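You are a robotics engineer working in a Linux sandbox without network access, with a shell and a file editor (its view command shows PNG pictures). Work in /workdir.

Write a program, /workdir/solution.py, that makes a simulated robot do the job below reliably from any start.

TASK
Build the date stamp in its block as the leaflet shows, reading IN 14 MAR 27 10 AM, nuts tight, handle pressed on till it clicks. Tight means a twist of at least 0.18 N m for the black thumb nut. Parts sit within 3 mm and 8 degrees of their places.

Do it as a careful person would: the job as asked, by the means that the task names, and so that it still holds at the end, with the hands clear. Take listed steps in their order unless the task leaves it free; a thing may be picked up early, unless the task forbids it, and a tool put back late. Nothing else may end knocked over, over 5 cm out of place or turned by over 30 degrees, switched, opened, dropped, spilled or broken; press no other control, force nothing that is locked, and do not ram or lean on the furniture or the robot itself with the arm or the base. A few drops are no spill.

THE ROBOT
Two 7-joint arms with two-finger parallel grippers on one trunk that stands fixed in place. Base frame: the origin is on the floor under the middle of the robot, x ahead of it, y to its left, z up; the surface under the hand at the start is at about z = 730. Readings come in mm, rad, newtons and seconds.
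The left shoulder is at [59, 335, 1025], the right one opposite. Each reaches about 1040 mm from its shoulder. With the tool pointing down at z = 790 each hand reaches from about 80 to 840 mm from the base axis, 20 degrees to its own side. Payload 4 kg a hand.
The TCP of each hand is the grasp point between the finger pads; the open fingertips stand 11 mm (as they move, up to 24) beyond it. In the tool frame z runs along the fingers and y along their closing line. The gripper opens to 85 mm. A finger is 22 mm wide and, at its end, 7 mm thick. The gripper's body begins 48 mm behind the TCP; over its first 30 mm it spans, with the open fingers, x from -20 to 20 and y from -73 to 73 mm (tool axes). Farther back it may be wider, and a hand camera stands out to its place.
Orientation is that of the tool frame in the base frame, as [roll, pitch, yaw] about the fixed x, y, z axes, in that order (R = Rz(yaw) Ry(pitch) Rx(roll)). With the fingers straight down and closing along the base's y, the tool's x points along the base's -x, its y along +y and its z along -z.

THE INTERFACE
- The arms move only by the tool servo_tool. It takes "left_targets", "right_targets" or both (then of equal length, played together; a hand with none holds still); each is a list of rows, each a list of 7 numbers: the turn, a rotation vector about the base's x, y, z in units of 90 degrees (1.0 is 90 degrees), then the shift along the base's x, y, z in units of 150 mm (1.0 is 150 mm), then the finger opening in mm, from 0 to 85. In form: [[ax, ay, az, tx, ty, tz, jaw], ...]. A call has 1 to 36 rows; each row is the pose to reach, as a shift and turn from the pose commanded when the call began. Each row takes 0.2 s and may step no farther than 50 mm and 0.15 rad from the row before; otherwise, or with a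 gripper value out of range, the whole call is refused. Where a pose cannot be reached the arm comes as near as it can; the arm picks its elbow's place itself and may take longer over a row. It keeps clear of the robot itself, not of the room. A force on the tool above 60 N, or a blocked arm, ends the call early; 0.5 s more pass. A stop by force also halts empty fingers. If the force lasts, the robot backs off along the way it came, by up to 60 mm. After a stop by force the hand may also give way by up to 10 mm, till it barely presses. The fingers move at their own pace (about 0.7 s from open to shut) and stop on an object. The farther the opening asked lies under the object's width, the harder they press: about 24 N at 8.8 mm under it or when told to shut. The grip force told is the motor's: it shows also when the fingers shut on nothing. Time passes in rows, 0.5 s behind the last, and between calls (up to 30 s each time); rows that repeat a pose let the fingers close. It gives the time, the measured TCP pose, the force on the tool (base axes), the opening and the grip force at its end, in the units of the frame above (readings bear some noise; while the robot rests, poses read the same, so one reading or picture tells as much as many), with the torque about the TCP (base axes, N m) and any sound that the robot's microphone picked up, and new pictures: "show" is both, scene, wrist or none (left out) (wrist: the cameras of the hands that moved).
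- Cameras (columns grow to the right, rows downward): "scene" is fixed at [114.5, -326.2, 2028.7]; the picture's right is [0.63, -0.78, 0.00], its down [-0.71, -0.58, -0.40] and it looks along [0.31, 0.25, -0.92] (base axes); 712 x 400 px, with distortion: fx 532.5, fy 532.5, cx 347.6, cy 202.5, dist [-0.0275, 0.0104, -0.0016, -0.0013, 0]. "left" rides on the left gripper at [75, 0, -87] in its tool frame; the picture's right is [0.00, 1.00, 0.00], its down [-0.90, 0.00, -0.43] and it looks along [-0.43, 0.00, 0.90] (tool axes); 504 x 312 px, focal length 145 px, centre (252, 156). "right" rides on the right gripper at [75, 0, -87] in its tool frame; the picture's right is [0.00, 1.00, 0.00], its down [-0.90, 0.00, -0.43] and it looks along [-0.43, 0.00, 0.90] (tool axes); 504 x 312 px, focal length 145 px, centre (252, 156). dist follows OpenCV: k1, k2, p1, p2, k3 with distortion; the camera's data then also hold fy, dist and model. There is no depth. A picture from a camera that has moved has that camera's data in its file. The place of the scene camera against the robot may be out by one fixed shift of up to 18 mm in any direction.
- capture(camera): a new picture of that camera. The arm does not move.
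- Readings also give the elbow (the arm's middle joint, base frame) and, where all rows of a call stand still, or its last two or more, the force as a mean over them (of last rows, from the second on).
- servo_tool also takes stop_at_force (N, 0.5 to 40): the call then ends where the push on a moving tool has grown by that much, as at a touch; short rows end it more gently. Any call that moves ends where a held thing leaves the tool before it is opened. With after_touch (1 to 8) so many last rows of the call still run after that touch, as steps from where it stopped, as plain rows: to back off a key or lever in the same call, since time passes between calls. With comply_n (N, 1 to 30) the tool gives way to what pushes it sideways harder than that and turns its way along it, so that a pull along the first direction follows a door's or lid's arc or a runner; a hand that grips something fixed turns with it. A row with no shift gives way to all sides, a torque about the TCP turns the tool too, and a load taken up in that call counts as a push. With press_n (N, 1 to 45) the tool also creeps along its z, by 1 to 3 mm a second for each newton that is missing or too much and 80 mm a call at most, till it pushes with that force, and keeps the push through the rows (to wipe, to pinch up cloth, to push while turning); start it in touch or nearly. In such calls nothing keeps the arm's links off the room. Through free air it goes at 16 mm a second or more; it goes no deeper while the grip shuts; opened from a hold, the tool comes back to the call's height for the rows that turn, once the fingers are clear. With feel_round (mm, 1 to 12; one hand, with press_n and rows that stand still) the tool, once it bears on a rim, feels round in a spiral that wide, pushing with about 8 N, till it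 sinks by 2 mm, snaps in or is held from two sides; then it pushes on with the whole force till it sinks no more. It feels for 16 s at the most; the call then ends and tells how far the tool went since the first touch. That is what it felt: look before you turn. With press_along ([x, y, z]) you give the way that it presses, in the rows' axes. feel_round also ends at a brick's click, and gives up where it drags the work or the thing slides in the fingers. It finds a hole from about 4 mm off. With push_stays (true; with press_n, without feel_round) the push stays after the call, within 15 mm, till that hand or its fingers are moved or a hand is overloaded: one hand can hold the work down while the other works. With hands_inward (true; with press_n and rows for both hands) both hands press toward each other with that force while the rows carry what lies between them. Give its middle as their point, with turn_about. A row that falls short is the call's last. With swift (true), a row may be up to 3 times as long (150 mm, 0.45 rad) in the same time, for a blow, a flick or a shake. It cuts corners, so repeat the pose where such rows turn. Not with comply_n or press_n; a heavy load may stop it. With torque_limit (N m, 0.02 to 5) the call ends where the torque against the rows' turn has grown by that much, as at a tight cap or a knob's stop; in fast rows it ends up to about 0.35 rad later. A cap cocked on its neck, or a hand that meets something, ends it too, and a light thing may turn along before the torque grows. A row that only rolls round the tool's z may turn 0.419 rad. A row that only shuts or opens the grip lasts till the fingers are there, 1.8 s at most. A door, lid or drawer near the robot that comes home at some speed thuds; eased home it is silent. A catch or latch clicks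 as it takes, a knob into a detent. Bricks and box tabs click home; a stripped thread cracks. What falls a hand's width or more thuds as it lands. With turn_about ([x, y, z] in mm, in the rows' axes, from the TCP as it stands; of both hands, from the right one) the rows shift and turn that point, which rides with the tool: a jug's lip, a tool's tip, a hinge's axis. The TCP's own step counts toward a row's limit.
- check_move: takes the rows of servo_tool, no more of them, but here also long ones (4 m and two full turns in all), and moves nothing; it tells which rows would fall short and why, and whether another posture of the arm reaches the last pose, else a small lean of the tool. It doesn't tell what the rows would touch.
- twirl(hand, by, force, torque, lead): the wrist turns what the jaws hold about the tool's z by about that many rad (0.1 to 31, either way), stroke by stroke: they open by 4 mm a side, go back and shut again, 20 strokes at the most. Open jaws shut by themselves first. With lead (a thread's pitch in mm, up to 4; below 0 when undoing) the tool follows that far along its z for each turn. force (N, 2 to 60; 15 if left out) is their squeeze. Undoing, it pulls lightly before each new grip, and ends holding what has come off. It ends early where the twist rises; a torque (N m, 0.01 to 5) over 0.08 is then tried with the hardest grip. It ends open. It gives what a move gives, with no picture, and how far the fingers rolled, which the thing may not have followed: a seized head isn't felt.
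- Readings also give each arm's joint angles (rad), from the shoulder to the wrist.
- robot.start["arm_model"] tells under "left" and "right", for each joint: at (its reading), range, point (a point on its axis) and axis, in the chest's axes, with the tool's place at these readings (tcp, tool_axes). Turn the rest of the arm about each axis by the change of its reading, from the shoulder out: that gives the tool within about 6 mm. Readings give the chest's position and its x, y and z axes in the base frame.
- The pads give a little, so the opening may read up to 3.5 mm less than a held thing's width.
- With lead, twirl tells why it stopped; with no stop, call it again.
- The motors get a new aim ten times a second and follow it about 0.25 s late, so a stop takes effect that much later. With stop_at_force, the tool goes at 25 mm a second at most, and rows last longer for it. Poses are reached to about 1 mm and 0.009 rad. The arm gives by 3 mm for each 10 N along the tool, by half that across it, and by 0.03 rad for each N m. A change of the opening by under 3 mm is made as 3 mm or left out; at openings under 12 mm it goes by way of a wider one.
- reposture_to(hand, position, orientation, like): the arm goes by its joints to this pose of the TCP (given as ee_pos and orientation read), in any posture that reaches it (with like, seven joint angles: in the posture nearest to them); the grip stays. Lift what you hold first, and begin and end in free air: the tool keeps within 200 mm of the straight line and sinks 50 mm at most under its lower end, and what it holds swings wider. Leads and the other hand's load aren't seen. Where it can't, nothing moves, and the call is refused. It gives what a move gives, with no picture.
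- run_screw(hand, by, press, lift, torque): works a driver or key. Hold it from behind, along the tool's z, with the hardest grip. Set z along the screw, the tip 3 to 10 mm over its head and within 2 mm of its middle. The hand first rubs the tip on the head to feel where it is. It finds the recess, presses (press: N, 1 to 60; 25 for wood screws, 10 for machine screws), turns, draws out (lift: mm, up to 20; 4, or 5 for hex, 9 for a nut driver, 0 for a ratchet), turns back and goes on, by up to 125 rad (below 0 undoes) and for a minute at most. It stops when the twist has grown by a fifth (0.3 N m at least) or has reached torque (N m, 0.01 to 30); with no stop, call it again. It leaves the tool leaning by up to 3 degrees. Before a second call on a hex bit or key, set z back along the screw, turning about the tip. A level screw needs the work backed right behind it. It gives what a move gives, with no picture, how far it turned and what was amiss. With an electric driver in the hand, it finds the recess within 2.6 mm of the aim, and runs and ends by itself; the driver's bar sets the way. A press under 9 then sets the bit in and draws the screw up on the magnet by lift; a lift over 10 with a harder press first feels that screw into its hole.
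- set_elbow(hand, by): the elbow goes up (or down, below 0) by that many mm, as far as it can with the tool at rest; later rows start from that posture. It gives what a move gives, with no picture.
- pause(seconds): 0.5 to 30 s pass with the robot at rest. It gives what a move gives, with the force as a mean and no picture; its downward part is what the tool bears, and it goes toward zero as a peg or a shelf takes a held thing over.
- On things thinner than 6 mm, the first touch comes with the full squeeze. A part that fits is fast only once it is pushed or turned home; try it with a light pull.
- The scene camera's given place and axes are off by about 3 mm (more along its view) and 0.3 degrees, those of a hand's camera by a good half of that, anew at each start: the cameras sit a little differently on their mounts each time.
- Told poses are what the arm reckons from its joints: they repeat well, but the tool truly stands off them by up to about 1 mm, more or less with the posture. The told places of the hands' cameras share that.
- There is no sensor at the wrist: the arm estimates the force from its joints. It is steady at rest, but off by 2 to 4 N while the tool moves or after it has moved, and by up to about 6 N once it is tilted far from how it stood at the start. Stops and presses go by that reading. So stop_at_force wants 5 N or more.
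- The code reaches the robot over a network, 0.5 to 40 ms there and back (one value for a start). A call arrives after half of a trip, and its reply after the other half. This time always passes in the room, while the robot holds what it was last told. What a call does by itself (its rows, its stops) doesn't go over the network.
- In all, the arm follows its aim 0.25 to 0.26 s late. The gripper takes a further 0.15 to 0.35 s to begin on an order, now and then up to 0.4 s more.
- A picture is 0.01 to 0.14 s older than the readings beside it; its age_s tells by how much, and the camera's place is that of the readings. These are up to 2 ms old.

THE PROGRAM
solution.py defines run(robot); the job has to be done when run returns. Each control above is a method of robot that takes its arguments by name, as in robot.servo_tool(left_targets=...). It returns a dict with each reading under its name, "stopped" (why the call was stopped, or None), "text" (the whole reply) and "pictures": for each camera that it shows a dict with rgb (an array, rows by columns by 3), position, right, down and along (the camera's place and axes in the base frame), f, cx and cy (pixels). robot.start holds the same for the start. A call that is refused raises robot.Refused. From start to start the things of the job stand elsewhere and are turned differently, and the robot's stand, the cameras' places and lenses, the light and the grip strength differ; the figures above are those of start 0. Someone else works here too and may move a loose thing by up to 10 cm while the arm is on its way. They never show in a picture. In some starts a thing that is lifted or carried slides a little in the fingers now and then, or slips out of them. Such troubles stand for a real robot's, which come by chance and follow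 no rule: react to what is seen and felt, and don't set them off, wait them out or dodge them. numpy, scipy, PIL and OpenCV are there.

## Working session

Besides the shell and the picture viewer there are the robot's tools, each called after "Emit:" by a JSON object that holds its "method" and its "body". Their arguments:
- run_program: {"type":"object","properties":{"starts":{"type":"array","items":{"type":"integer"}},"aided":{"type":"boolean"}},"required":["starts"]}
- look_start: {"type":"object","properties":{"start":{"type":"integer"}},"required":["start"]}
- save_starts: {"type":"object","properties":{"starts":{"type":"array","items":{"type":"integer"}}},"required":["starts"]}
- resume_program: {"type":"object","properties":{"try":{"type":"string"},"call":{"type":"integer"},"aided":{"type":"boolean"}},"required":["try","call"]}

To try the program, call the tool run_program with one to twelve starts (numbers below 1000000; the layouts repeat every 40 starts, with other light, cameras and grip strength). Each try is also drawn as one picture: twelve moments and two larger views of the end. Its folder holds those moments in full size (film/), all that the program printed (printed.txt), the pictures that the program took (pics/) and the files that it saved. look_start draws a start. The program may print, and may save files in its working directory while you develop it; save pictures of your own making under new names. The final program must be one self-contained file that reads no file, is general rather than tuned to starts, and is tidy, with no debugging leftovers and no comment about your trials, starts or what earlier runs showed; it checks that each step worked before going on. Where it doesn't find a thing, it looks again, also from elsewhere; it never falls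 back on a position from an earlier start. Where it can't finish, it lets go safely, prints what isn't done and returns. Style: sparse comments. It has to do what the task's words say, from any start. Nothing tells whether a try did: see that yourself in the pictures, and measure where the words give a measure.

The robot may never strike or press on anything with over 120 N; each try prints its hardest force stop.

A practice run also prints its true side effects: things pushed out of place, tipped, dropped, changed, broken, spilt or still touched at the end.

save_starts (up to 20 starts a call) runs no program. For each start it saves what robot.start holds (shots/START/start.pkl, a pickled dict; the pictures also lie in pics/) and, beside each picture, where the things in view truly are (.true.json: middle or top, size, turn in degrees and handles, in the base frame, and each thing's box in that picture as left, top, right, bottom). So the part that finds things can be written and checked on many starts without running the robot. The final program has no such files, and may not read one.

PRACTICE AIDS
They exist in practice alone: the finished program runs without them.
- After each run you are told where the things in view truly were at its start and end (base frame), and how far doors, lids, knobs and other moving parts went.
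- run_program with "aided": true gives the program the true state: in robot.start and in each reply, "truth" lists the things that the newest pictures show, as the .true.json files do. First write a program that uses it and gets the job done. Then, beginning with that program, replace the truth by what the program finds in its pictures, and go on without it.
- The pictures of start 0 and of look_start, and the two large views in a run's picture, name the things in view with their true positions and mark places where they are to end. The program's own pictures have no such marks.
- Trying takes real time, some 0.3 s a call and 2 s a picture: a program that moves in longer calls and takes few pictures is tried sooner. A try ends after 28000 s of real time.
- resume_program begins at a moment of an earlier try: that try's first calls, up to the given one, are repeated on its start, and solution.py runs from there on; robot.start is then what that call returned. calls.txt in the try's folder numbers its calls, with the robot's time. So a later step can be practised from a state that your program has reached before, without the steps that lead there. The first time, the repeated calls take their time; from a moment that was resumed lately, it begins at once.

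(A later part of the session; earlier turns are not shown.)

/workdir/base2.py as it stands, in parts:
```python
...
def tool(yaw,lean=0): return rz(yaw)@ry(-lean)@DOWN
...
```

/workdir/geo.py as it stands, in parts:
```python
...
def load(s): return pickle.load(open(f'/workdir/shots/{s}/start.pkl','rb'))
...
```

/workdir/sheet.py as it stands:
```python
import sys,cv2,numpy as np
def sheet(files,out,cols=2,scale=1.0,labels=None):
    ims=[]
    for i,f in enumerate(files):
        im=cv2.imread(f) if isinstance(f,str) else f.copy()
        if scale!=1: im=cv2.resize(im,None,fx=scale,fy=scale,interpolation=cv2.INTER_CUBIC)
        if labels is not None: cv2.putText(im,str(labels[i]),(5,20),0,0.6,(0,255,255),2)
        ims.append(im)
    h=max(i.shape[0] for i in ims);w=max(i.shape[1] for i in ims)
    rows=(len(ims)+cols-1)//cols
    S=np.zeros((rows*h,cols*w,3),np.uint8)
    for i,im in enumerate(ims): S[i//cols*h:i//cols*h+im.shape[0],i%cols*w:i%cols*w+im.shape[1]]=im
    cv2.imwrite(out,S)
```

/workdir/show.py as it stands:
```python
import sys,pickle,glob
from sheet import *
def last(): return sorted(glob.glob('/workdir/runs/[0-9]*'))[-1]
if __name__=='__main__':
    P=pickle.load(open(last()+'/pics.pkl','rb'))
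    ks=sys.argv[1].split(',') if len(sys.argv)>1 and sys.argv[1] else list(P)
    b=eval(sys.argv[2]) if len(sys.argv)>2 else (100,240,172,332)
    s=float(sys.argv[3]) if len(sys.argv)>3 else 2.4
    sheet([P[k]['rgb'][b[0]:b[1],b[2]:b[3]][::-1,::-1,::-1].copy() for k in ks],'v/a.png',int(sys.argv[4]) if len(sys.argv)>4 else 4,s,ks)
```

Emit:
{"method": "resume_program", "body": {"try": "runs/009_start0", "call": 118}}

```text
start 0: the program ran to its end; ended at 493 s after 62 calls; force stops 0; side effects: none; picture: runs/011_start0/film.png
truly, at the start (base frame, mm): setting block middle [584.0, -51.0, 740.0], turned -82.0 degrees; stamp head middle [597.0, -292.0, 771.0], turned -67.0 degrees; red type slug middle [587.0, 320.0, 736.0], turned -154.0 degrees; yellow type slug middle [508.0, 245.0, 740.0], turned -63.0 degrees; blue type slug middle [504.0, 172.0, 738.0], turned -99.0 degrees; green type slug middle [545.0, 287.0, 753.0], turned -39.0 degrees; orange type slug middle [605.0, 165.0, 753.0], turned -18.0 degrees; clamp bar middle [652.0, -268.0, 756.0], turned -67.0 degrees; black thumb nut middle [517.0, -283.0, 744.0], turned 43.0 degrees; black thumb nut middle [687.0, -376.0, 736.0], turned 95.0 degrees; stamp handle middle [516.0, -385.0, 751.0], turned -157.0 degrees; yellow type slug middle [575.0, 262.0, 753.0], turned -90.0 degrees; orange type slug middle [575.0, 190.0, 753.0], turned -90.0 degrees; white type slug middle [639.0, 226.0, 753.0], turned -90.0 degrees; type case middle [607.0, 190.0, 739.0], turned -90.0 degrees; green type slug middle [639.0, 154.0, 753.0], turned -90.0 degrees
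truly, at the end (base frame, mm): setting block middle [584.0, -51.0, 740.0], turned -82.0 degrees; stamp head middle [585.0, -51.0, 769.0], turned -82.0 degrees; red type slug middle [587.0, 320.0, 736.0], turned -154.0 degrees; white type slug middle [695.0, 82.0, 738.0], turned -143.0 degrees; blue type slug middle [586.0, -62.0, 759.0], turned -82.0 degrees; green type slug middle [545.0, 287.0, 753.0], turned -39.0 degrees; orange type slug middle [605.0, 165.0, 753.0], turned -18.0 degrees; clamp bar middle [585.0, -51.0, 785.0], turned -82.0 degrees; black thumb nut middle [619.0, 18.0, 756.0], turned 74.0 degrees; stamp handle middle [586.0, -54.0, 818.0], turned -111.0 degrees; yellow type slug middle [575.0, 262.0, 753.0], turned -90.0 degrees; orange type slug middle [575.0, 190.0, 753.0], turned -90.0 degrees; type case middle [607.0, 190.0, 739.0], turned -90.0 degrees; white type slug middle [639.0, 226.0, 753.0], turned -90.0 degrees; green type slug middle [639.0, 154.0, 753.0], turned -90.0 degrees; stamp leaflet middle [849.0, 12.0, 863.0], turned -91.0 degrees
now [ 593.9 -111.6  808.8] [  44   54   43   77  -38   62 -167] sw -33 pred [  62. -169.] elb 1265.1
nut t 365.5 [ 687.3 -374.5  761.8] F [ 0.8 -1.2 11.1] M [47. 32.  5.] w 25.2 23.9 []
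over t 370.8 [573.6   9.4 850.1] F [ 0.5 -0.5  0.1] M [ 7. 21. 13.] w 25.2 23.8 []
down t 373.5 [573.8   9.7 833.6] F [1.8 0.2 0.7] M [-7. 44. 16.] w 25.2 24.0 []
 [573.8   9.7 833.6] [  62   80   97   66  -84  100 -175] sw -91 pred [  99. -176.] elb 1092.1
turn0 t 374.2 [573.8   9.6 833.5] F [ 1.7 -0.1  0.5] M [-1. 44. 13.] w 25.2 23.9 []
turn1 t 385.5 [573.3  10.2 833.3] F [ 2.1 -0.1 -0.3] M [-2. 45. 13.] w 17.2 0.3 []
turn2 t 393.3 [572.6  10.5 832.3] F [-1.7 -0.8  0.6] M [12. -9. 15.] w 17.2 0.0 ['stopped in row 2 (right hand): the torque grew by the amount asked']
 [572.6  10.5 832.3] [ 17  58 -38  63  34  68  14] sw 33 pred [69. 13.] elb 1252.0
twirl t 395.6 [572.6  10.4 832.1] F [-0.7 -1.3  0.8] M [20.  4.  9.] w 0.0 18.2 ['fingers rolled: 0.0', 'strokes: 0', 'stopped: the jaws are shut, and hold nothing']
 [572.6  10.4 832.1] [ 17  58 -38  63  34  68  14] sw 33 pred [69. 14.] elb 1252.1
twirl t 449.9 [ 593.3 -112.   806.9] F [1.7 1.  0.4] M [-25.  32.   4.] w 39.6 0.0 ['fingers rolled: 12.008', 'strokes: 5']
 [ 593.3 -112.   806.9] [ 29  50  13  75 -11  56 -83] sw -8 pred [ 57. -84.] elb 1293.1
handle t 461.9 [ 501.3 -388.   763.9] F [ 1.2 -0.3 -1. ] M [-3. 18. 16.] w 24.1 23.4 []
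 [ 501.3 -388.   763.9] [-6 52 -4 85 10 63 11] sw 4 pred [63.  9.] elb 1283.1
stand t 469.8 [ 420.6 -220.2  755.7] F [1.2 1.  3. ] M [-41.   5.  27.] w 24.1 23.9 []
 [ 420.6 -220.2  755.7] [-60  82 -58 115  19  30  97] sw 61 pred [30. 94.] elb 1091.1
regrip t 477.0 [ 419.5 -200.2  800.9] F [0.1 0.6 0.6] M [-8.  0. 12.] w 33.5 23.8 []
down t 483.8 [584.1 -50.  855.4] F [-0.8 -0.6  2.5] M [20. -1. 23.] w 33.5 23.9 ['stopped in row 13 (right hand): the force on the tool changed by as much as was asked']
press10 t 485.5 [584.4 -49.9 854.2] F [-1.7 -1.   9.1] M [11.  4. 16.] w 33.5 23.7 []
press20 t 487.2 [585.4 -51.1 851.8] F [-2.4 -3.8 18.5] M [-12.  12.  13.] w 33.5 23.8 ['heard: snap']
press30 t 488.9 [585.6 -49.4 840.7] F [-2.  -3.7 22.2] M [-8. 19. 18.] w 33.1 23.5 []
press45 t 490.6 [585.1 -48.4 818.8] F [-8.4 -5.1 40.1] M [-25.  53.  12.] w 34.8 20.0 []
```

```bash
cd /workdir; head -c 1500 runs/011*/printed.txt; python3 show.py n0,n1,n2,h4,h5,h6 100,260,172,332 1.6 6
```

```text
now [ 593.9 -111.6  808.8] [  44   54   43   77  -38   62 -167] sw -33 pred [  62. -169.] elb 1265.1
nut t 365.5 [ 687.3 -374.5  761.8] F [ 0.8 -1.2 11.1] M [47. 32.  5.] w 25.2 23.9 []
over t 370.8 [573.6   9.4 850.1] F [ 0.5 -0.5  0.1] M [ 7. 21. 13.] w 25.2 23.8 []
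down t 373.5 [573.8   9.7 833.6] F [1.8 0.2 0.7] M [-7. 44. 16.] w 25.2 24.0 []
 [573.8   9.7 833.6] [  62   80   97   66  -84  100 -175] sw -91 pred [  99. -176.] elb 1092.1
turn0 t 374.2 [573.8   9.6 833.5] F [ 1.7 -0.1  0.5] M [-1. 44. 13.] w 25.2 23.9 []
turn1 t 385.5 [573.3  10.2 833.3] F [ 2.1 -0.1 -0.3] M [-2. 45. 13.] w 17.2 0.3 []
turn2 t 393.3 [572.6  10.5 832.3] F [-1.7 -0.8  0.6] M [12. -9. 15.] w 17.2 0.0 ['stopped in row 2 (right hand): the torque grew by the amount asked']
 [572.6  10.5 832.3] [ 17  58 -38  63  34  68  14] sw 33 pred [69. 13.] elb 1252.0
twirl t 395.6 [572.6  10.4 832.1] F [-0.7 -1.3  0.8] M [20.  4.  9.] w 0.0 18.2 ['fingers rolled: 0.0', 'strokes: 0', 'stopped: the jaws are shut, and hold nothing']
 [572.6  10.4 832.1] [ 17  58 -38  63  34  68  14] sw 33 pred [69. 14.] elb 1252.1
twirl t 449.9 [ 593.3 -112.   806.9] F [1.7 1.  0.4] M [-25.  32.   4.] w 39.6 0.0 ['fingers rolled: 12.008', 'strokes: 5']
 [ 593.3 -112.   806.9] [ 29  50  13  75 -11  56 -83] sw -8 pred [ 57. -84.] elb 1293.1
handle t 461.9 [ 501.3 -388.   763.9] F [ 1.2 -0.3 -1. ] M [-3. 18. 16.] w 24.1 23.4 []
 [ 501.3 -388.   763.9] [-6 52 -4 85 10 63 11] sw 4 pred [63.  9.] elb 1283.1
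stand t 469.8 [ 420.6 -220.2
```

View /workdir/v/a.png

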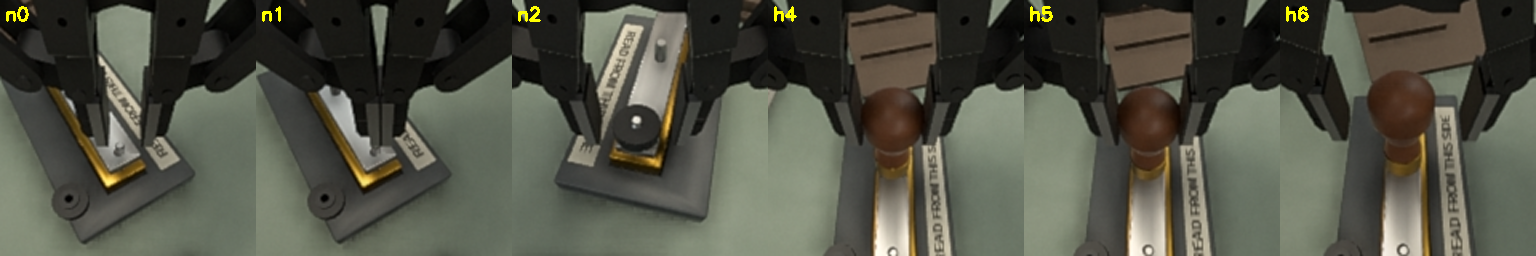

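```bash
cd /workdir
cat > t_ik.py <<'E'
import numpy as np,pickle,time
from scipy.spatial.transform import Rotation as Rot
from base2 import tool,rz
S=pickle.load(open('shots/0/start.pkl','rb'))
def rod(a,t):
    K=np.array([[0,-a[2],a[1]],[a[2],0,-a[0]],[-a[1],a[0],0]]);return np.eye(3)+np.sin(t)*K+(1-np.cos(t))*K@K
def fk(m,q):
    R=np.eye(3);t=np.array(S['chest position']);P=[];A=[]
    for a,p,d in zip(np.array(m['axis']),np.array(m['point']),q-np.array(m['at'])):
        a=a/np.linalg.norm(a);P.append(R@p+t);A.append(R@a);R=R@rod(a,d);t=P[-1]-R@p
    return R@m['tcp']+t,R@np.array(m['tool_axes']).T,np.array(P),np.array(A)
def follow(m,q,p1,R1,wr):
    p0,R0,_,_=fk(m,q);w=Rot.from_matrix(R1@R0.T).as_rotvec();n=12
    for k in list(range(1,n+1))+[n,n]:
        p,R,P,A=fk(m,q);pk=p0+(p1-p0)*k/n;Rk=Rot.from_rotvec(w*k/n).as_matrix()@R0
        J=np.vstack([np.cross(A,p-P).T/1000,A.T]);e=np.r_[(pk-p)/1000,Rot.from_matrix(Rk@R.T).as_rotvec()]
        q=q+wr*(J.T@np.linalg.solve(J*wr@J.T+1e-5*np.eye(6),e))
    return q
m=S['arm_model']['left']
seq=[([600,200,800],60,[-5,54,-36,80,34,58,82]),([600,200,800],120,[2,50,-21,81,20,53,31]),([600,200,800],180,[10,48,-7,81,6,51,-18]),([600,200,800],240,[19,48,10,81,-9,52,-66]),([600,200,800],300,[27,49,25,82,-24,54,-116]),([600,200,800],240,[19,48,10,81,-10,52,-66]),([600,200,800],120,[2,50,-21,81,21,53,31]),([600,200,800],0,[-11,59,-50,80,47,63,134]),([700,200,800],0,[-5,68,-48,52,46,75,147]),([740,100,800],0,[12,78,-46,21,45,87,153]),([600,-50,800],0,[20,69,-47,49,45,76,125]),([400,-50,800],0,[21,54,-48,90,45,57,96]),([400,300,800],0,[-31,41,-52,124,53,40,122])]
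q=np.radians([-10,43,-55,105,43,56,116]);t=time.time()
for p,y,ref in seq:
    q=follow(m,q,np.array(p,float),tool(y),np.ones(7));print(np.degrees(q).round()-ref)
print(time.time()-t)
q=np.radians([3,47,-31,133,133,38,39])
for p,R,ref in (([488.5,174.6,829],tool(-9,30),None),([420.2,80.8,813],tool(90,-60),[-42,76,-61,121,-3,12,103]),([420,81,760],tool(90,-60),[-41,83,-56,119,1,10,106]),([420,107,845],tool(90,-60),None),([451,149.5,850],tool(0),[-10,43,-54,104,42,56,117])):
    q=follow(m,q,np.array(p,float),R,np.ones(7));print(np.degrees(q).round(),ref)
E
python3 t_ik.py; python3 - <<'E'
import pickle,numpy as np,cv2
from sheet import sheet
ims=[]
for s,h in ((0,'left'),(6,'right'),(9,'left')):
    p=pickle.load(open(f'shots/{s}/start.pkl','rb'))['pictures'][h]['rgb'][165:312,252:420,::-1]
    ims.append((255*(p/255.)**0.6).astype(np.uint8))
sheet(ims,'v/a.png',3,3)
E
```

```text
[-1.  0.  0.  0.  1. -1.  0.]
[ 0.  0. -1.  0.  1.  0.  0.]
[0. 0. 1. 0. 0. 0. 0.]
[ 0.  0. -1.  1.  0. -1. -1.]
[0. 0. 0. 0. 1. 0. 0.]
[ 0.  0. -1.  1.  1. -1. -1.]
[ 0.  0. -1.  0.  0.  0.  0.]
[0. 0. 0. 0. 0. 0. 0.]
[ 0.  0. -1.  0.  0.  0.  0.]
[ 1.  0. -1. -1.  1.  1.  0.]
[ 0.  0. -1.  1.  0.  0.  0.]
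[0. 0. 0. 1. 1. 0. 0.]
[0. 0. 0. 0. 0. 1. 1.]
0.11008191108703613
[  6.  32. -26. 131. 116.  24.  52.] None
[-45.  81. -66. 121.  30.  14.  71.] [-42, 76, -61, 121, -3, 12, 103]
[-44.  87. -61. 119.  34.  11.  75.] [-41, 83, -56, 119, 1, 10, 106]
[-50.  79. -71. 121.  28.  20.  71.] None
[-16.  55. -73. 104.  58.  68. 104.] [-10, 43, -54, 104, 42, 56, 117]
```

View /workdir/v/a.png

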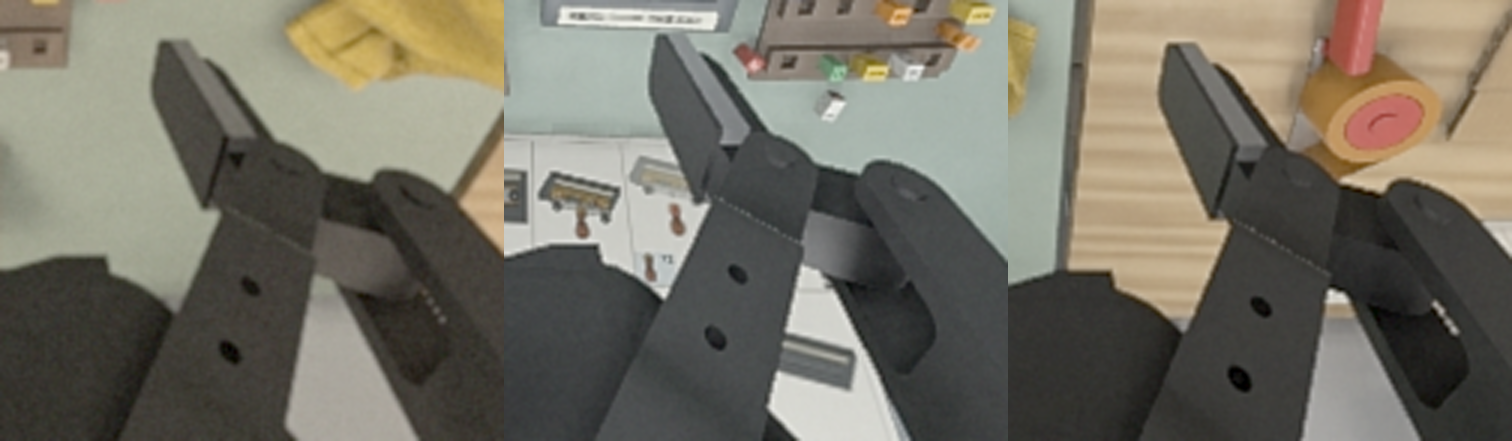

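```bash
mkdir -p /workdir/src; cd /workdir; cat > src/a_math.py <<'E'
"""Builds the date stamp: head, six slugs, clamp bar, two nuts, handle. Units: mm, degrees, N."""
from dataclasses import dataclass, field

import cv2
import numpy as np
from scipy.optimize import least_squares
from scipy.spatial.transform import Rotation

TABLE = 730.0
X, Y, Z = np.eye(3)


class Failed(Exception):
    """A step that did not work out."""


def unit(v):
    return v / max(np.linalg.norm(v), 1e-9)


def spin(axis, degrees):
    x, y, z = axis
    k = np.array([[0, -z, y], [z, 0, -x], [-y, x, 0]])
    a = np.radians(degrees)
    return np.eye(3) + np.sin(a) * k + (1 - np.cos(a)) * k @ k


def turned(rotvec):
    return cv2.Rodrigues(np.asarray(rotvec, float))[0]


def rotvec(R):
    return Rotation.from_matrix(R).as_rotvec()


def angle(a, b):
    return np.degrees(np.arccos(np.clip(unit(a) @ unit(b), -1, 1)))


def heading(v):
    return np.degrees(np.arctan2(v[1], v[0]))


def flat(v):
    return np.array([v[0], v[1], 0.0])


class Pose:
    def __init__(self, p=(0, 0, 0), R=np.eye(3)):
        self.p, self.R = np.array(p, float), np.array(R, float)

    def __matmul__(self, other):
        return Pose(self.p + self.R @ other.p, self.R @ other.R)

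    def __call__(self, points):
        return np.asarray(points, float) @ self.R.T + self.p

    def inv(self):
        return Pose(-self.R.T @ self.p, self.R.T)

    def shifted(self, d):
        return Pose(self.p + d, self.R)

    def at_height(self, z):
        return Pose([self.p[0], self.p[1], z], self.R)

    def nudged(self, step):
        """Shifted by step[:3] and turned about its own origin by step[3:], in base axes."""
        return Pose(self.p + step[:3], turned(step[3:6]) @ self.R)


def tool_down(yaw, lean=0.0):
    """Fingers down, the camera behind them as seen along yaw; a positive lean lowers the camera."""
    return spin(Z, yaw) @ spin(Y, -lean) @ np.diag([-1.0, 1.0, -1.0])

E
cat > src/d_arm.py <<'E'

# ---------------------------------------------------------------- arms

WRIST = 309.5
REACH = 727.0


def fingertip(opening):
    """How far the fingertips stand beyond the TCP."""
    return np.sqrt(57.15 ** 2 - ((opening - 12.5) / 2) ** 2) - 33.05


def between(a, b, laps=0, step=40.0, turn=8.0):
    """Poses from a to b, turning about the vertical the short way plus so many laps."""
    q = Rotation.from_matrix(b.R @ a.R.T).as_quat(canonical=True)
    twist = np.degrees(2 * np.arctan2(q[2], q[3]))
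    swing = rotvec(spin(Z, -twist) @ b.R @ a.R.T)
    twist += 360 * laps
    total = np.hypot(twist, np.degrees(np.linalg.norm(swing)))
    n = int(max(1, np.ceil(np.linalg.norm(b.p - a.p) / step), np.ceil(total / turn)))
    return [Pose(a.p + (b.p - a.p) * t, spin(Z, twist * t) @ turned(swing * t) @ a.R)
            for t in np.arange(1, n + 1) / n]


class Arm:
    def __init__(self, robot, name):
        self.robot, self.name = robot, name
        self.side = 1 if name == "left" else -1
        model = robot.start["arm_model"][name]
        chest = Pose(robot.start["chest position"], np.transpose(robot.start["chest axes"]))
        self.zero = np.array(model["at"])
        self.limits = np.degrees(model["range"])
        self.points = chest(model["point"])
        self.axes = np.array([unit(chest.R @ a) for a in model["axis"]])
        self.tool = chest @ Pose(model["tcp"], np.transpose(model["tool_axes"]))
        self.shoulder = self.points[1]
        self.read(robot.start)
        self.aim = self.pose
        self.jaw = min(85.0, self.width)
        self.lens = Pose(CAMERA, CAMERA_AXES)

    def read(self, reply):
        def get(key):
            return np.array(reply[f"{self.name}_{key}"], float)
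        self.reply = reply
        self.pose = Pose(get("ee_pos"), Rotation.from_euler("xyz", get("orientation")).as_matrix())
        self.force, self.joints, self.elbow = get("contact_force"), get("joint angles"), get("elbow")
        self.width, self.squeeze = float(get("grip_width")), float(get("finger_force"))
        return reply

    def call(self, control, **args):
        """Runs one of the robot's own routines, which leave the aim where the tool is."""
        self.read(getattr(self.robot, control)(hand=self.name, **args))
        self.aim = self.pose
        return self.reply

    def spare_reach(self, pose):
        return REACH - np.linalg.norm(pose.p - WRIST * pose.R[:, 2] - self.shoulder)

    def forward(self, joints):
        R, shift, points, axes = np.eye(3), np.zeros(3), [], []
        for axis, point, change in zip(self.axes, self.points, np.degrees(joints - self.zero)):
            points.append(R @ point + shift)
            axes.append(R @ axis)
            R = R @ spin(axis, change)
            shift = points[-1] - R @ point
        return Pose(shift, R) @ self.tool, np.array(points), np.array(axes)

    def trace(self, joints, poses):
        """Foresees the joints along a path; gives the last ones and the least room to a limit."""
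        room = 180.0
        for goal in list(poses) + [poses[-1]]:
            for _ in range(4):
                now, points, axes = self.forward(joints)
                jacobian = np.vstack([np.cross(axes, now.p - points).T / 1000, axes.T])
                error = np.r_[(goal.p - now.p) / 1000, rotvec(goal.R @ now.R.T)]
                step = jacobian.T @ np.linalg.solve(jacobian @ jacobian.T + 1e-4 * np.eye(6), error)
                joints = joints + step * min(1, 0.3 / (np.abs(step).max() + 1e-9))
                if np.abs(step).max() < 0.2:
                    break
            q = np.degrees(joints)
            room = min(room, (q - self.limits[:, 0]).min(), (self.limits[:, 1] - q).min())
            if room < -25:
                return joints, room
        return joints, (room if np.linalg.norm(error[:3]) < 0.004 else -90.0)

    def route(self, goals, start=None, joints=None):
        """Poses through the goals, each turn taken the way round that the wrist allows."""
        start = start or self.aim
        joints = self.joints if joints is None else joints
        poses, least = [], 180.0
        for goal in goals:
            options = []
            for laps in (0, 1, -1):
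                leg = between(start, goal, laps)
                if laps and len(leg) > 44:
                    continue
                end, room = self.trace(joints, leg)
                options.append((room, leg, end))
                if room > 5:
                    break
            room, leg, joints = max(options, key=lambda option: option[0])
            poses, least, start = poses + leg, min(least, room), goal
        return poses, joints, least

    def play(self, poses, jaw=None, **options):
        """Sends poses as rows; gives why the robot stopped early, or None."""
        self.jaw = self.jaw if jaw is None else float(np.clip(jaw, 0, 85))
        poses = list(poses)
        while poses:
            rows = []
            while poses and len(rows) < 36:
                turn = rotvec(poses[0].R @ self.aim.R.T)
                if rows and np.linalg.norm(turn) > 2.7:
                    break
                last = poses.pop(0)
                rows.append([float(v) for v in (*turn / (np.pi / 2), *(last.p - self.aim.p) / 150, self.jaw)])
            self.read(self.robot.servo_tool(**{f"{self.name}_targets": rows}, **options))
            astray = np.linalg.norm(self.pose.p - last.p) > 4 or np.linalg.norm(rotvec(self.pose.R @ last.R.T)) > 0.04
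            if self.reply["stopped"] or astray or "press_n" in options:
                self.aim = self.pose
                return self.reply["stopped"] or (None if "press_n" in options else "fell short")
            self.aim = last
        return None

    def line(self, goal, step=40.0, jaw=None, **options):
        return self.play(between(self.aim, goal, step=step), jaw, **options)

    def grip(self, jaw):
        self.play([self.aim], jaw)

    def settle(self, goal, tolerance=0.3):
        """Trims the aim until the measured pose is over the goal."""
        for _ in range(4):
            miss = flat(goal.p - self.pose.p)
            if np.linalg.norm(miss) < tolerance:
                return
            self.play([self.aim.shifted(0.7 * miss)])

    def picture(self):
        reply = self.read(self.robot.capture(camera=self.name))
        return View(reply["pictures"][self.name], self)

E
cat > collect.py <<'E'
CAMERA=np.array([75.,0,-87]);CAMERA_AXES=np.eye(3)
import pickle
def run(robot):
    arms={h:Arm(robot,h) for h in ('left','right')}
    out=[];T={}
    def shot(A,tag):
        o=A.read(robot.capture(camera=A.name))
        for t in o['truth']: T[(t['name'],tuple(t['centre']))]=t
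        out.append(dict(o['pictures'][A.name],tag=tag,hand=A.name,p=A.pose.p,R=A.pose.R,w=A.width,truth=o['truth'],ori=o[A.name+'_orientation']))
    def go(A,goals):
        poses,j,room=A.route(goals)
        r=A.play(poses,85)
        if r or room<0: print('trouble',r,room,goals[-1].p)
    def park(A): go(A,[Pose([380,A.side*520,950],tool_down(A.side*45))])
    L,R=arms['left'],arms['right']
    park(R)
    for A,ps in ((L,[(540,300),(700,280),(690,80),(540,60)]),(R,[(540,-130),(700,-130),(720,-400),(540,-420)])):
        for x,y in ps:
            go(A,[Pose([x,y,860],tool_down(0))]);shot(A,'survey')
        if A is L: park(L)
    things=list(T.values());rng=np.random.default_rng(1)
    case=[t for t in things if t['name']=='type case'][0]
    def spare(t): return 'slug' in t['name'] and t['tilt']==0 and abs(t['yaw']-case['yaw'])<2 and abs(abs(t['centre'][0]-case['centre'][0])-32)<4
    sp=[t for t in things if spare(t)];sp=[sp[int(abs(case['centre'][1]+things[0]['centre'][0]))%len(sp)]]
    todo=[t for t in things if ('slug' in t['name'] and not spare(t)) or t['name'] in('setting block','stamp head','clamp bar','stamp handle','black thumb nut')]+sp
    for A in (R,L):
        for t in sorted(todo,key=lambda t:t['centre'][1]):
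            c=np.array(t['centre'])
            if (c[1]>0 and 'slug' in t['name'])!=(A is L): continue
            z=805 if 'slug' in t['name'] else 835
            rad=heading(c-A.shoulder)
            for k,(yaw,back) in enumerate(((rad+A.side*15,-65),(rad+A.side*rng.uniform(15,100),0))):
                for lean in (0,8,16,24,32):
                    Rt=tool_down(yaw if lean==0 else rad+A.side*15,lean);g=Pose([c[0],c[1],z]+flat(Rt[:,0])*(back if lean==0 else back*0.3+25*k),Rt)
                    if g.p[0]>765: g.p[0]=765
                    if A.spare_reach(g)>0: break
                go(A,[g.at_height(max(A.aim.p[2],z)),g]);shot(A,t['name'])
        go(A,[A.aim.at_height(860)])
        if A is R: park(A)
    pickle.dump(dict(pics=out,truth=things),open('data.pkl','wb'))
E
cat src/a_math.py src/d_arm.py collect.py > solution.py
```

```text
(no output)
```

Emit:
{"method": "run_program", "body": {"starts": [1,2,3,5], "aided": true}}

```text
start 1: the program crashed; ended at 5 s after 3 calls; force stops 0; side effects: none; picture: runs/012_start1/film.png
truly, at the start (base frame, mm): setting block middle [689.0, -93.0, 740.0], turned 83.0 degrees; stamp head middle [628.0, -250.0, 767.0], turned 117.0 degrees; red type slug middle [655.0, 122.0, 753.0], turned 13.0 degrees; white type slug middle [732.0, 138.0, 745.0], turned 91.0 degrees; yellow type slug middle [659.0, 64.0, 753.0], turned 42.0 degrees; blue type slug middle [665.0, 234.0, 753.0], turned -171.0 degrees; green type slug middle [727.0, 15.0, 738.0], turned 22.0 degrees; orange type slug middle [597.0, -24.0, 745.0], turned 136.0 degrees; clamp bar middle [761.0, -348.0, 745.0], turned 90.0 degrees; black thumb nut middle [567.0, -261.0, 744.0], turned 28.0 degrees; black thumb nut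 middle [695.0, -388.0, 744.0], turned 121.0 degrees; stamp handle middle [622.0, -372.0, 753.0], turned -33.0 degrees; yellow type slug middle [625.0, 212.0, 753.0], turned -90.0 degrees; orange type slug middle [625.0, 140.0, 753.0], turned -90.0 degrees; white type slug middle [689.0, 176.0, 753.0], turned -90.0 degrees; type case middle [657.0, 140.0, 739.0], turned -90.0 degrees
truly, at the end (base frame, mm): setting block middle [689.0, -93.0, 740.0], turned 83.0 degrees; stamp head middle [628.0, -250.0, 767.0], turned 117.0 degrees; red type slug middle [655.0, 122.0, 753.0], turned 13.0 degrees; white type slug middle [732.0, 138.0, 745.0], turned 91.0 degrees; yellow type slug middle [659.0, 64.0, 753.0], turned 42.0 degrees; blue type slug middle [665.0, 234.0, 753.0], turned -171.0 degrees; green type slug middle [727.0, 15.0, 738.0], turned 22.0 degrees; orange type slug middle [597.0, -24.0, 745.0], turned 136.0 degrees; clamp bar middle [761.0, -348.0, 745.0], turned 90.0 degrees; black thumb nut middle [567.0, -261.0, 744.0], turned 28.0 degrees; black thumb nut middle [695.0, -388.0, 744.0], turned 121.0 degrees; stamp handle middle [622.0, -372.0, 753.0], turned -33.0 degrees; yellow type slug middle [625.0, 212.0, 753.0], turned -90.0 degrees; orange type slug middle [625.0, 140.0, 753.0], turned -90.0 degrees; white type slug middle [689.0, 176.0, 753.0], turned -90.0 degrees; type case middle [657.0, 140.0, 739.0], turned -90.0 degrees
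Traceback (most recent call last):
  File "solution.py", line 237, in run
    go(A,[Pose([x,y,860],tool_down(0))]);shot(A,'survey')
                                         ~~~~^^^^^^^^^^^^
  File "solution.py", line 225, in shot
    o=A.read(robot.capture(camera=A.name))
  File "solution.py", line 121, in read
    self.pose = Pose(get("ee_pos"), Rotation.from_euler("xyz", get("orientation")).as_matrix())
                     ~~~^^^^^^^^^^
  File "solution.py", line 119, in get
    return np.array(reply[f"{self.name}_{key}"], float)
                    ~~~~~^^^^^^^^^^^^^^^^^^^^^^
KeyError: 'left_ee_pos'

start 2: the program crashed; ended at 4 s after 3 calls; force stops 0; side effects: none; picture: runs/012_start2/film.png
truly, at the start (base frame, mm): setting block middle [661.0, -77.0, 740.0], turned -92.0 degrees; stamp head middle [605.0, -356.0, 771.0], turned 95.0 degrees; red type slug middle [544.0, 183.0, 753.0], turned -153.0 degrees; white type slug middle [705.0, 136.0, 738.0], turned 86.0 degrees; yellow type slug middle [609.0, 67.0, 753.0], turned -13.0 degrees; blue type slug middle [608.0, 118.0, 753.0], turned -32.0 degrees; green type slug middle [639.0, 212.0, 753.0], turned -90.0 degrees; orange type slug middle [702.0, 40.0, 738.0], turned 86.0 degrees; clamp bar middle [513.0, -320.0, 748.0], turned 126.0 degrees; black thumb nut middle [545.0, -248.0, 744.0], turned -87.0 degrees; black thumb nut middle [713.0, -394.0, 741.0], turned 46.0 degrees; stamp handle middle [487.0, -471.0, 745.0], turned 36.0 degrees; yellow type slug middle [575.0, 212.0, 753.0], turned -90.0 degrees; orange type slug middle [575.0, 140.0, 753.0], turned -90.0 degrees; white type slug middle [639.0, 176.0, 753.0], turned -90.0 degrees; type case middle [607.0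, 140.0, 739.0], turned -90.0 degrees
truly, at the end (base frame, mm): setting block middle [661.0, -77.0, 740.0], turned -92.0 degrees; stamp head middle [605.0, -356.0, 771.0], turned 95.0 degrees; red type slug middle [544.0, 183.0, 753.0], turned -153.0 degrees; yellow type slug middle [609.0, 67.0, 753.0], turned -13.0 degrees; blue type slug middle [608.0, 118.0, 753.0], turned -32.0 degrees; green type slug middle [639.0, 212.0, 753.0], turned -90.0 degrees; orange type slug middle [702.0, 40.0, 738.0], turned 86.0 degrees; clamp bar middle [513.0, -320.0, 748.0], turned 126.0 degrees; black thumb nut middle [545.0, -248.0, 744.0], turned -87.0 degrees; black thumb nut middle [713.0, -394.0, 741.0], turned 46.0 degrees; stamp handle middle [487.0, -471.0, 745.0], turned 36.0 degrees; yellow type slug middle [575.0, 212.0, 753.0], turned -90.0 degrees; orange type slug middle [575.0, 140.0, 753.0], turned -90.0 degrees; type case middle [607.0, 140.0, 739.0], turned -90.0 degrees; green type slug middle [639.0, 104.0, 753.0], turned -90.0 degrees; yellow t-shirt middle [580.0, 545.0, 762.0], its own corners (two of the hem, then the upper outer ends) [[501.0, 540.0, 731.0], [573.0, 549.0, 731.0], [629.0, 446.0, 731.0], [525.0, 621.0, 731.0]], the middle of its top edge [663.0, 522.0, 735.0], 21% lying open
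Traceback (most recent call last):
  File "solution.py", line 237, in run
    go(A,[Pose([x,y,860],tool_down(0))]);shot(A,'survey')
                                         ~~~~^^^^^^^^^^^^
  File "solution.py", line 225, in shot
    o=A.read(robot.capture(camera=A.name))
  File "solution.py", line 121, in read
    self.pose = Pose(get("ee_pos"), Rotation.from_euler("xyz", get("orientation")).as_matrix())
                     ~~~^^^^^^^^^^
  File "solution.py", line 119, in get
    return np.array(reply[f"{self.name}_{key}"], float)
                    ~~~~~^^^^^^^^^^^^^^^^^^^^^^
KeyError: 'left_ee_pos'

start 3: the program crashed; ended at 5 s after 3 calls; force stops 0; side effects: none; picture: runs/012_start3/film.png
truly, at the start (base frame, mm): setting block middle [669.0, -119.0, 740.0], turned 6.0 degrees; stamp head middle [678.0, -455.0, 767.0], turned -159.0 degrees; red type slug middle [563.0, 149.0, 738.0], turned 90.0 degrees; white type slug middle [666.0, 186.0, 753.0], turned 2.0 degrees; yellow type slug middle [558.0, 30.0, 738.0], turned -94.0 degrees; blue type slug middle [753.0, 32.0, 738.0], turned -108.0 degrees; green type slug middle [556.0, 119.0, 736.0], turned 42.0 degrees; orange type slug middle [744.0, 214.0, 737.0], turned 40.0 degrees; clamp bar middle [577.0, -320.0, 748.0], turned 55.0 degrees; black thumb nut middle [720.0, -260.0, 736.0], turned -59.0 degrees; black thumb nut middle [756.0, -359.0, 741.0], turned -74.0 degrees; stamp handle middle [565.0, -445.0, 750.0], turned -108.0 degrees; yellow type slug middle [625.0, 162.0, 753.0], turned -90.0 degrees; orange type slug middle [625.0, 90.0, 753.0], turned -90.0 degrees; white type slug middle [689.0, 126.0, 753.0], turned -90.0 degrees; type case middle [657.0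, 90.0, 739.0], turned -90.0 degrees
truly, at the end (base frame, mm): setting block middle [669.0, -119.0, 740.0], turned 6.0 degrees; stamp head middle [678.0, -455.0, 767.0], turned -159.0 degrees; red type slug middle [563.0, 149.0, 738.0], turned 90.0 degrees; white type slug middle [666.0, 186.0, 753.0], turned 2.0 degrees; yellow type slug middle [558.0, 30.0, 738.0], turned -94.0 degrees; blue type slug middle [753.0, 32.0, 738.0], turned -108.0 degrees; green type slug middle [556.0, 119.0, 736.0], turned 42.0 degrees; orange type slug middle [744.0, 214.0, 737.0], turned 40.0 degrees; clamp bar middle [577.0, -320.0, 748.0], turned 55.0 degrees; black thumb nut middle [720.0, -260.0, 736.0], turned -59.0 degrees; black thumb nut middle [756.0, -359.0, 741.0], turned -74.0 degrees; stamp handle middle [565.0, -445.0, 750.0], turned -108.0 degrees; yellow type slug middle [625.0, 162.0, 753.0], turned -90.0 degrees; yellow t-shirt middle [630.0, 494.0, 762.0], its own corners (two of the hem, then the upper outer ends) [[551.0, 490.0, 731.0], [623.0, 499.0, 731.0], [679.0, 396.0, 731.0], [575.0, 571.0, 731.0]], the middle of its top edge [714.0, 472.0, 735.0], 21% lying open; orange type slug middle [625.0, 90.0, 753.0], turned -90.0 degrees; white type slug middle [689.0, 126.0, 753.0], turned -90.0 degrees
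Traceback (most recent call last):
  File "solution.py", line 237, in run
    go(A,[Pose([x,y,860],tool_down(0))]);shot(A,'survey')
                                         ~~~~^^^^^^^^^^^^
  File "solution.py", line 225, in shot
    o=A.read(robot.capture(camera=A.name))
  File "solution.py", line 121, in read
    self.pose = Pose(get("ee_pos"), Rotation.from_euler("xyz", get("orientation")).as_matrix())
                     ~~~^^^^^^^^^^
  File "solution.py", line 119, in get
    return np.array(reply[f"{self.name}_{key}"], float)
                    ~~~~~^^^^^^^^^^^^^^^^^^^^^^
KeyError: 'left_ee_pos'

start 5: the program crashed; ended at 4 s after 3 calls; force stops 0; side effects: none; picture: runs/012_start5/film.png
truly, at the start (base frame, mm): setting block middle [610.0, -85.0, 740.0], turned -8.0 degrees; stamp head middle [662.0, -320.0, 771.0], turned -90.0 degrees; red type slug middle [558.0, 81.0, 736.0], turned -156.0 degrees; white type slug middle [661.0, 107.0, 753.0], turned -91.0 degrees; yellow type slug middle [577.0, 194.0, 742.0], turned 106.0 degrees; blue type slug middle [649.0, 274.0, 737.0], turned 65.0 degrees; green type slug middle [731.0, 262.0, 736.0], turned -134.0 degrees; orange type slug middle [552.0, 122.0, 737.0], turned 113.0 degrees; clamp bar middle [722.0, -320.0, 756.0], turned -90.0 degrees; black thumb nut middle [761.0, -378.0, 738.0], turned -93.0 degrees; black thumb nut middle [581.0, -211.0, 738.0], turned -100.0 degrees; stamp handle middle [581.0, -299.0, 754.0], turned -102.0 degrees; orange type slug middle [625.0, 140.0, 753.0], turned -90.0 degrees; yellow type slug middle [625.0, 212.0, 753.0], turned -90.0 degrees; type case middle [657.0, 140.0, 739.0], turned -90.0 degrees; white type slug middle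 [689.0, 176.0, 753.0], turned -90.0 degrees
truly, at the end (base frame, mm): setting block middle [610.0, -85.0, 740.0], turned -8.0 degrees; stamp head middle [662.0, -320.0, 771.0], turned -90.0 degrees; red type slug middle [558.0, 81.0, 736.0], turned -156.0 degrees; white type slug middle [661.0, 107.0, 753.0], turned -91.0 degrees; yellow type slug middle [577.0, 194.0, 742.0], turned 106.0 degrees; blue type slug middle [649.0, 274.0, 737.0], turned 65.0 degrees; green type slug middle [731.0, 262.0, 736.0], turned -134.0 degrees; orange type slug middle [552.0, 122.0, 737.0], turned 113.0 degrees; clamp bar middle [722.0, -320.0, 756.0], turned -90.0 degrees; black thumb nut middle [761.0, -378.0, 738.0], turned -93.0 degrees; black thumb nut middle [581.0, -211.0, 738.0], turned -100.0 degrees; stamp handle middle [581.0, -299.0, 754.0], turned -102.0 degrees; yellow type slug middle [625.0, 212.0, 753.0], turned -90.0 degrees; orange type slug middle [625.0, 140.0, 753.0], turned -90.0 degrees; white type slug middle [689.0, 176.0, 753.0], turned -90.0 degrees; type case middle [657.0, 140.0, 739.0], turned -90.0 degrees
Traceback (most recent call last):
  File "solution.py", line 237, in run
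    go(A,[Pose([x,y,860],tool_down(0))]);shot(A,'survey')
                                         ~~~~^^^^^^^^^^^^
  File "solution.py", line 225, in shot
    o=A.read(robot.capture(camera=A.name))
  File "solution.py", line 121, in read
    self.pose = Pose(get("ee_pos"), Rotation.from_euler("xyz", get("orientation")).as_matrix())
                     ~~~^^^^^^^^^^
  File "solution.py", line 119, in get
    return np.array(reply[f"{self.name}_{key}"], float)
                    ~~~~~^^^^^^^^^^^^^^^^^^^^^^
KeyError: 'left_ee_pos'
```

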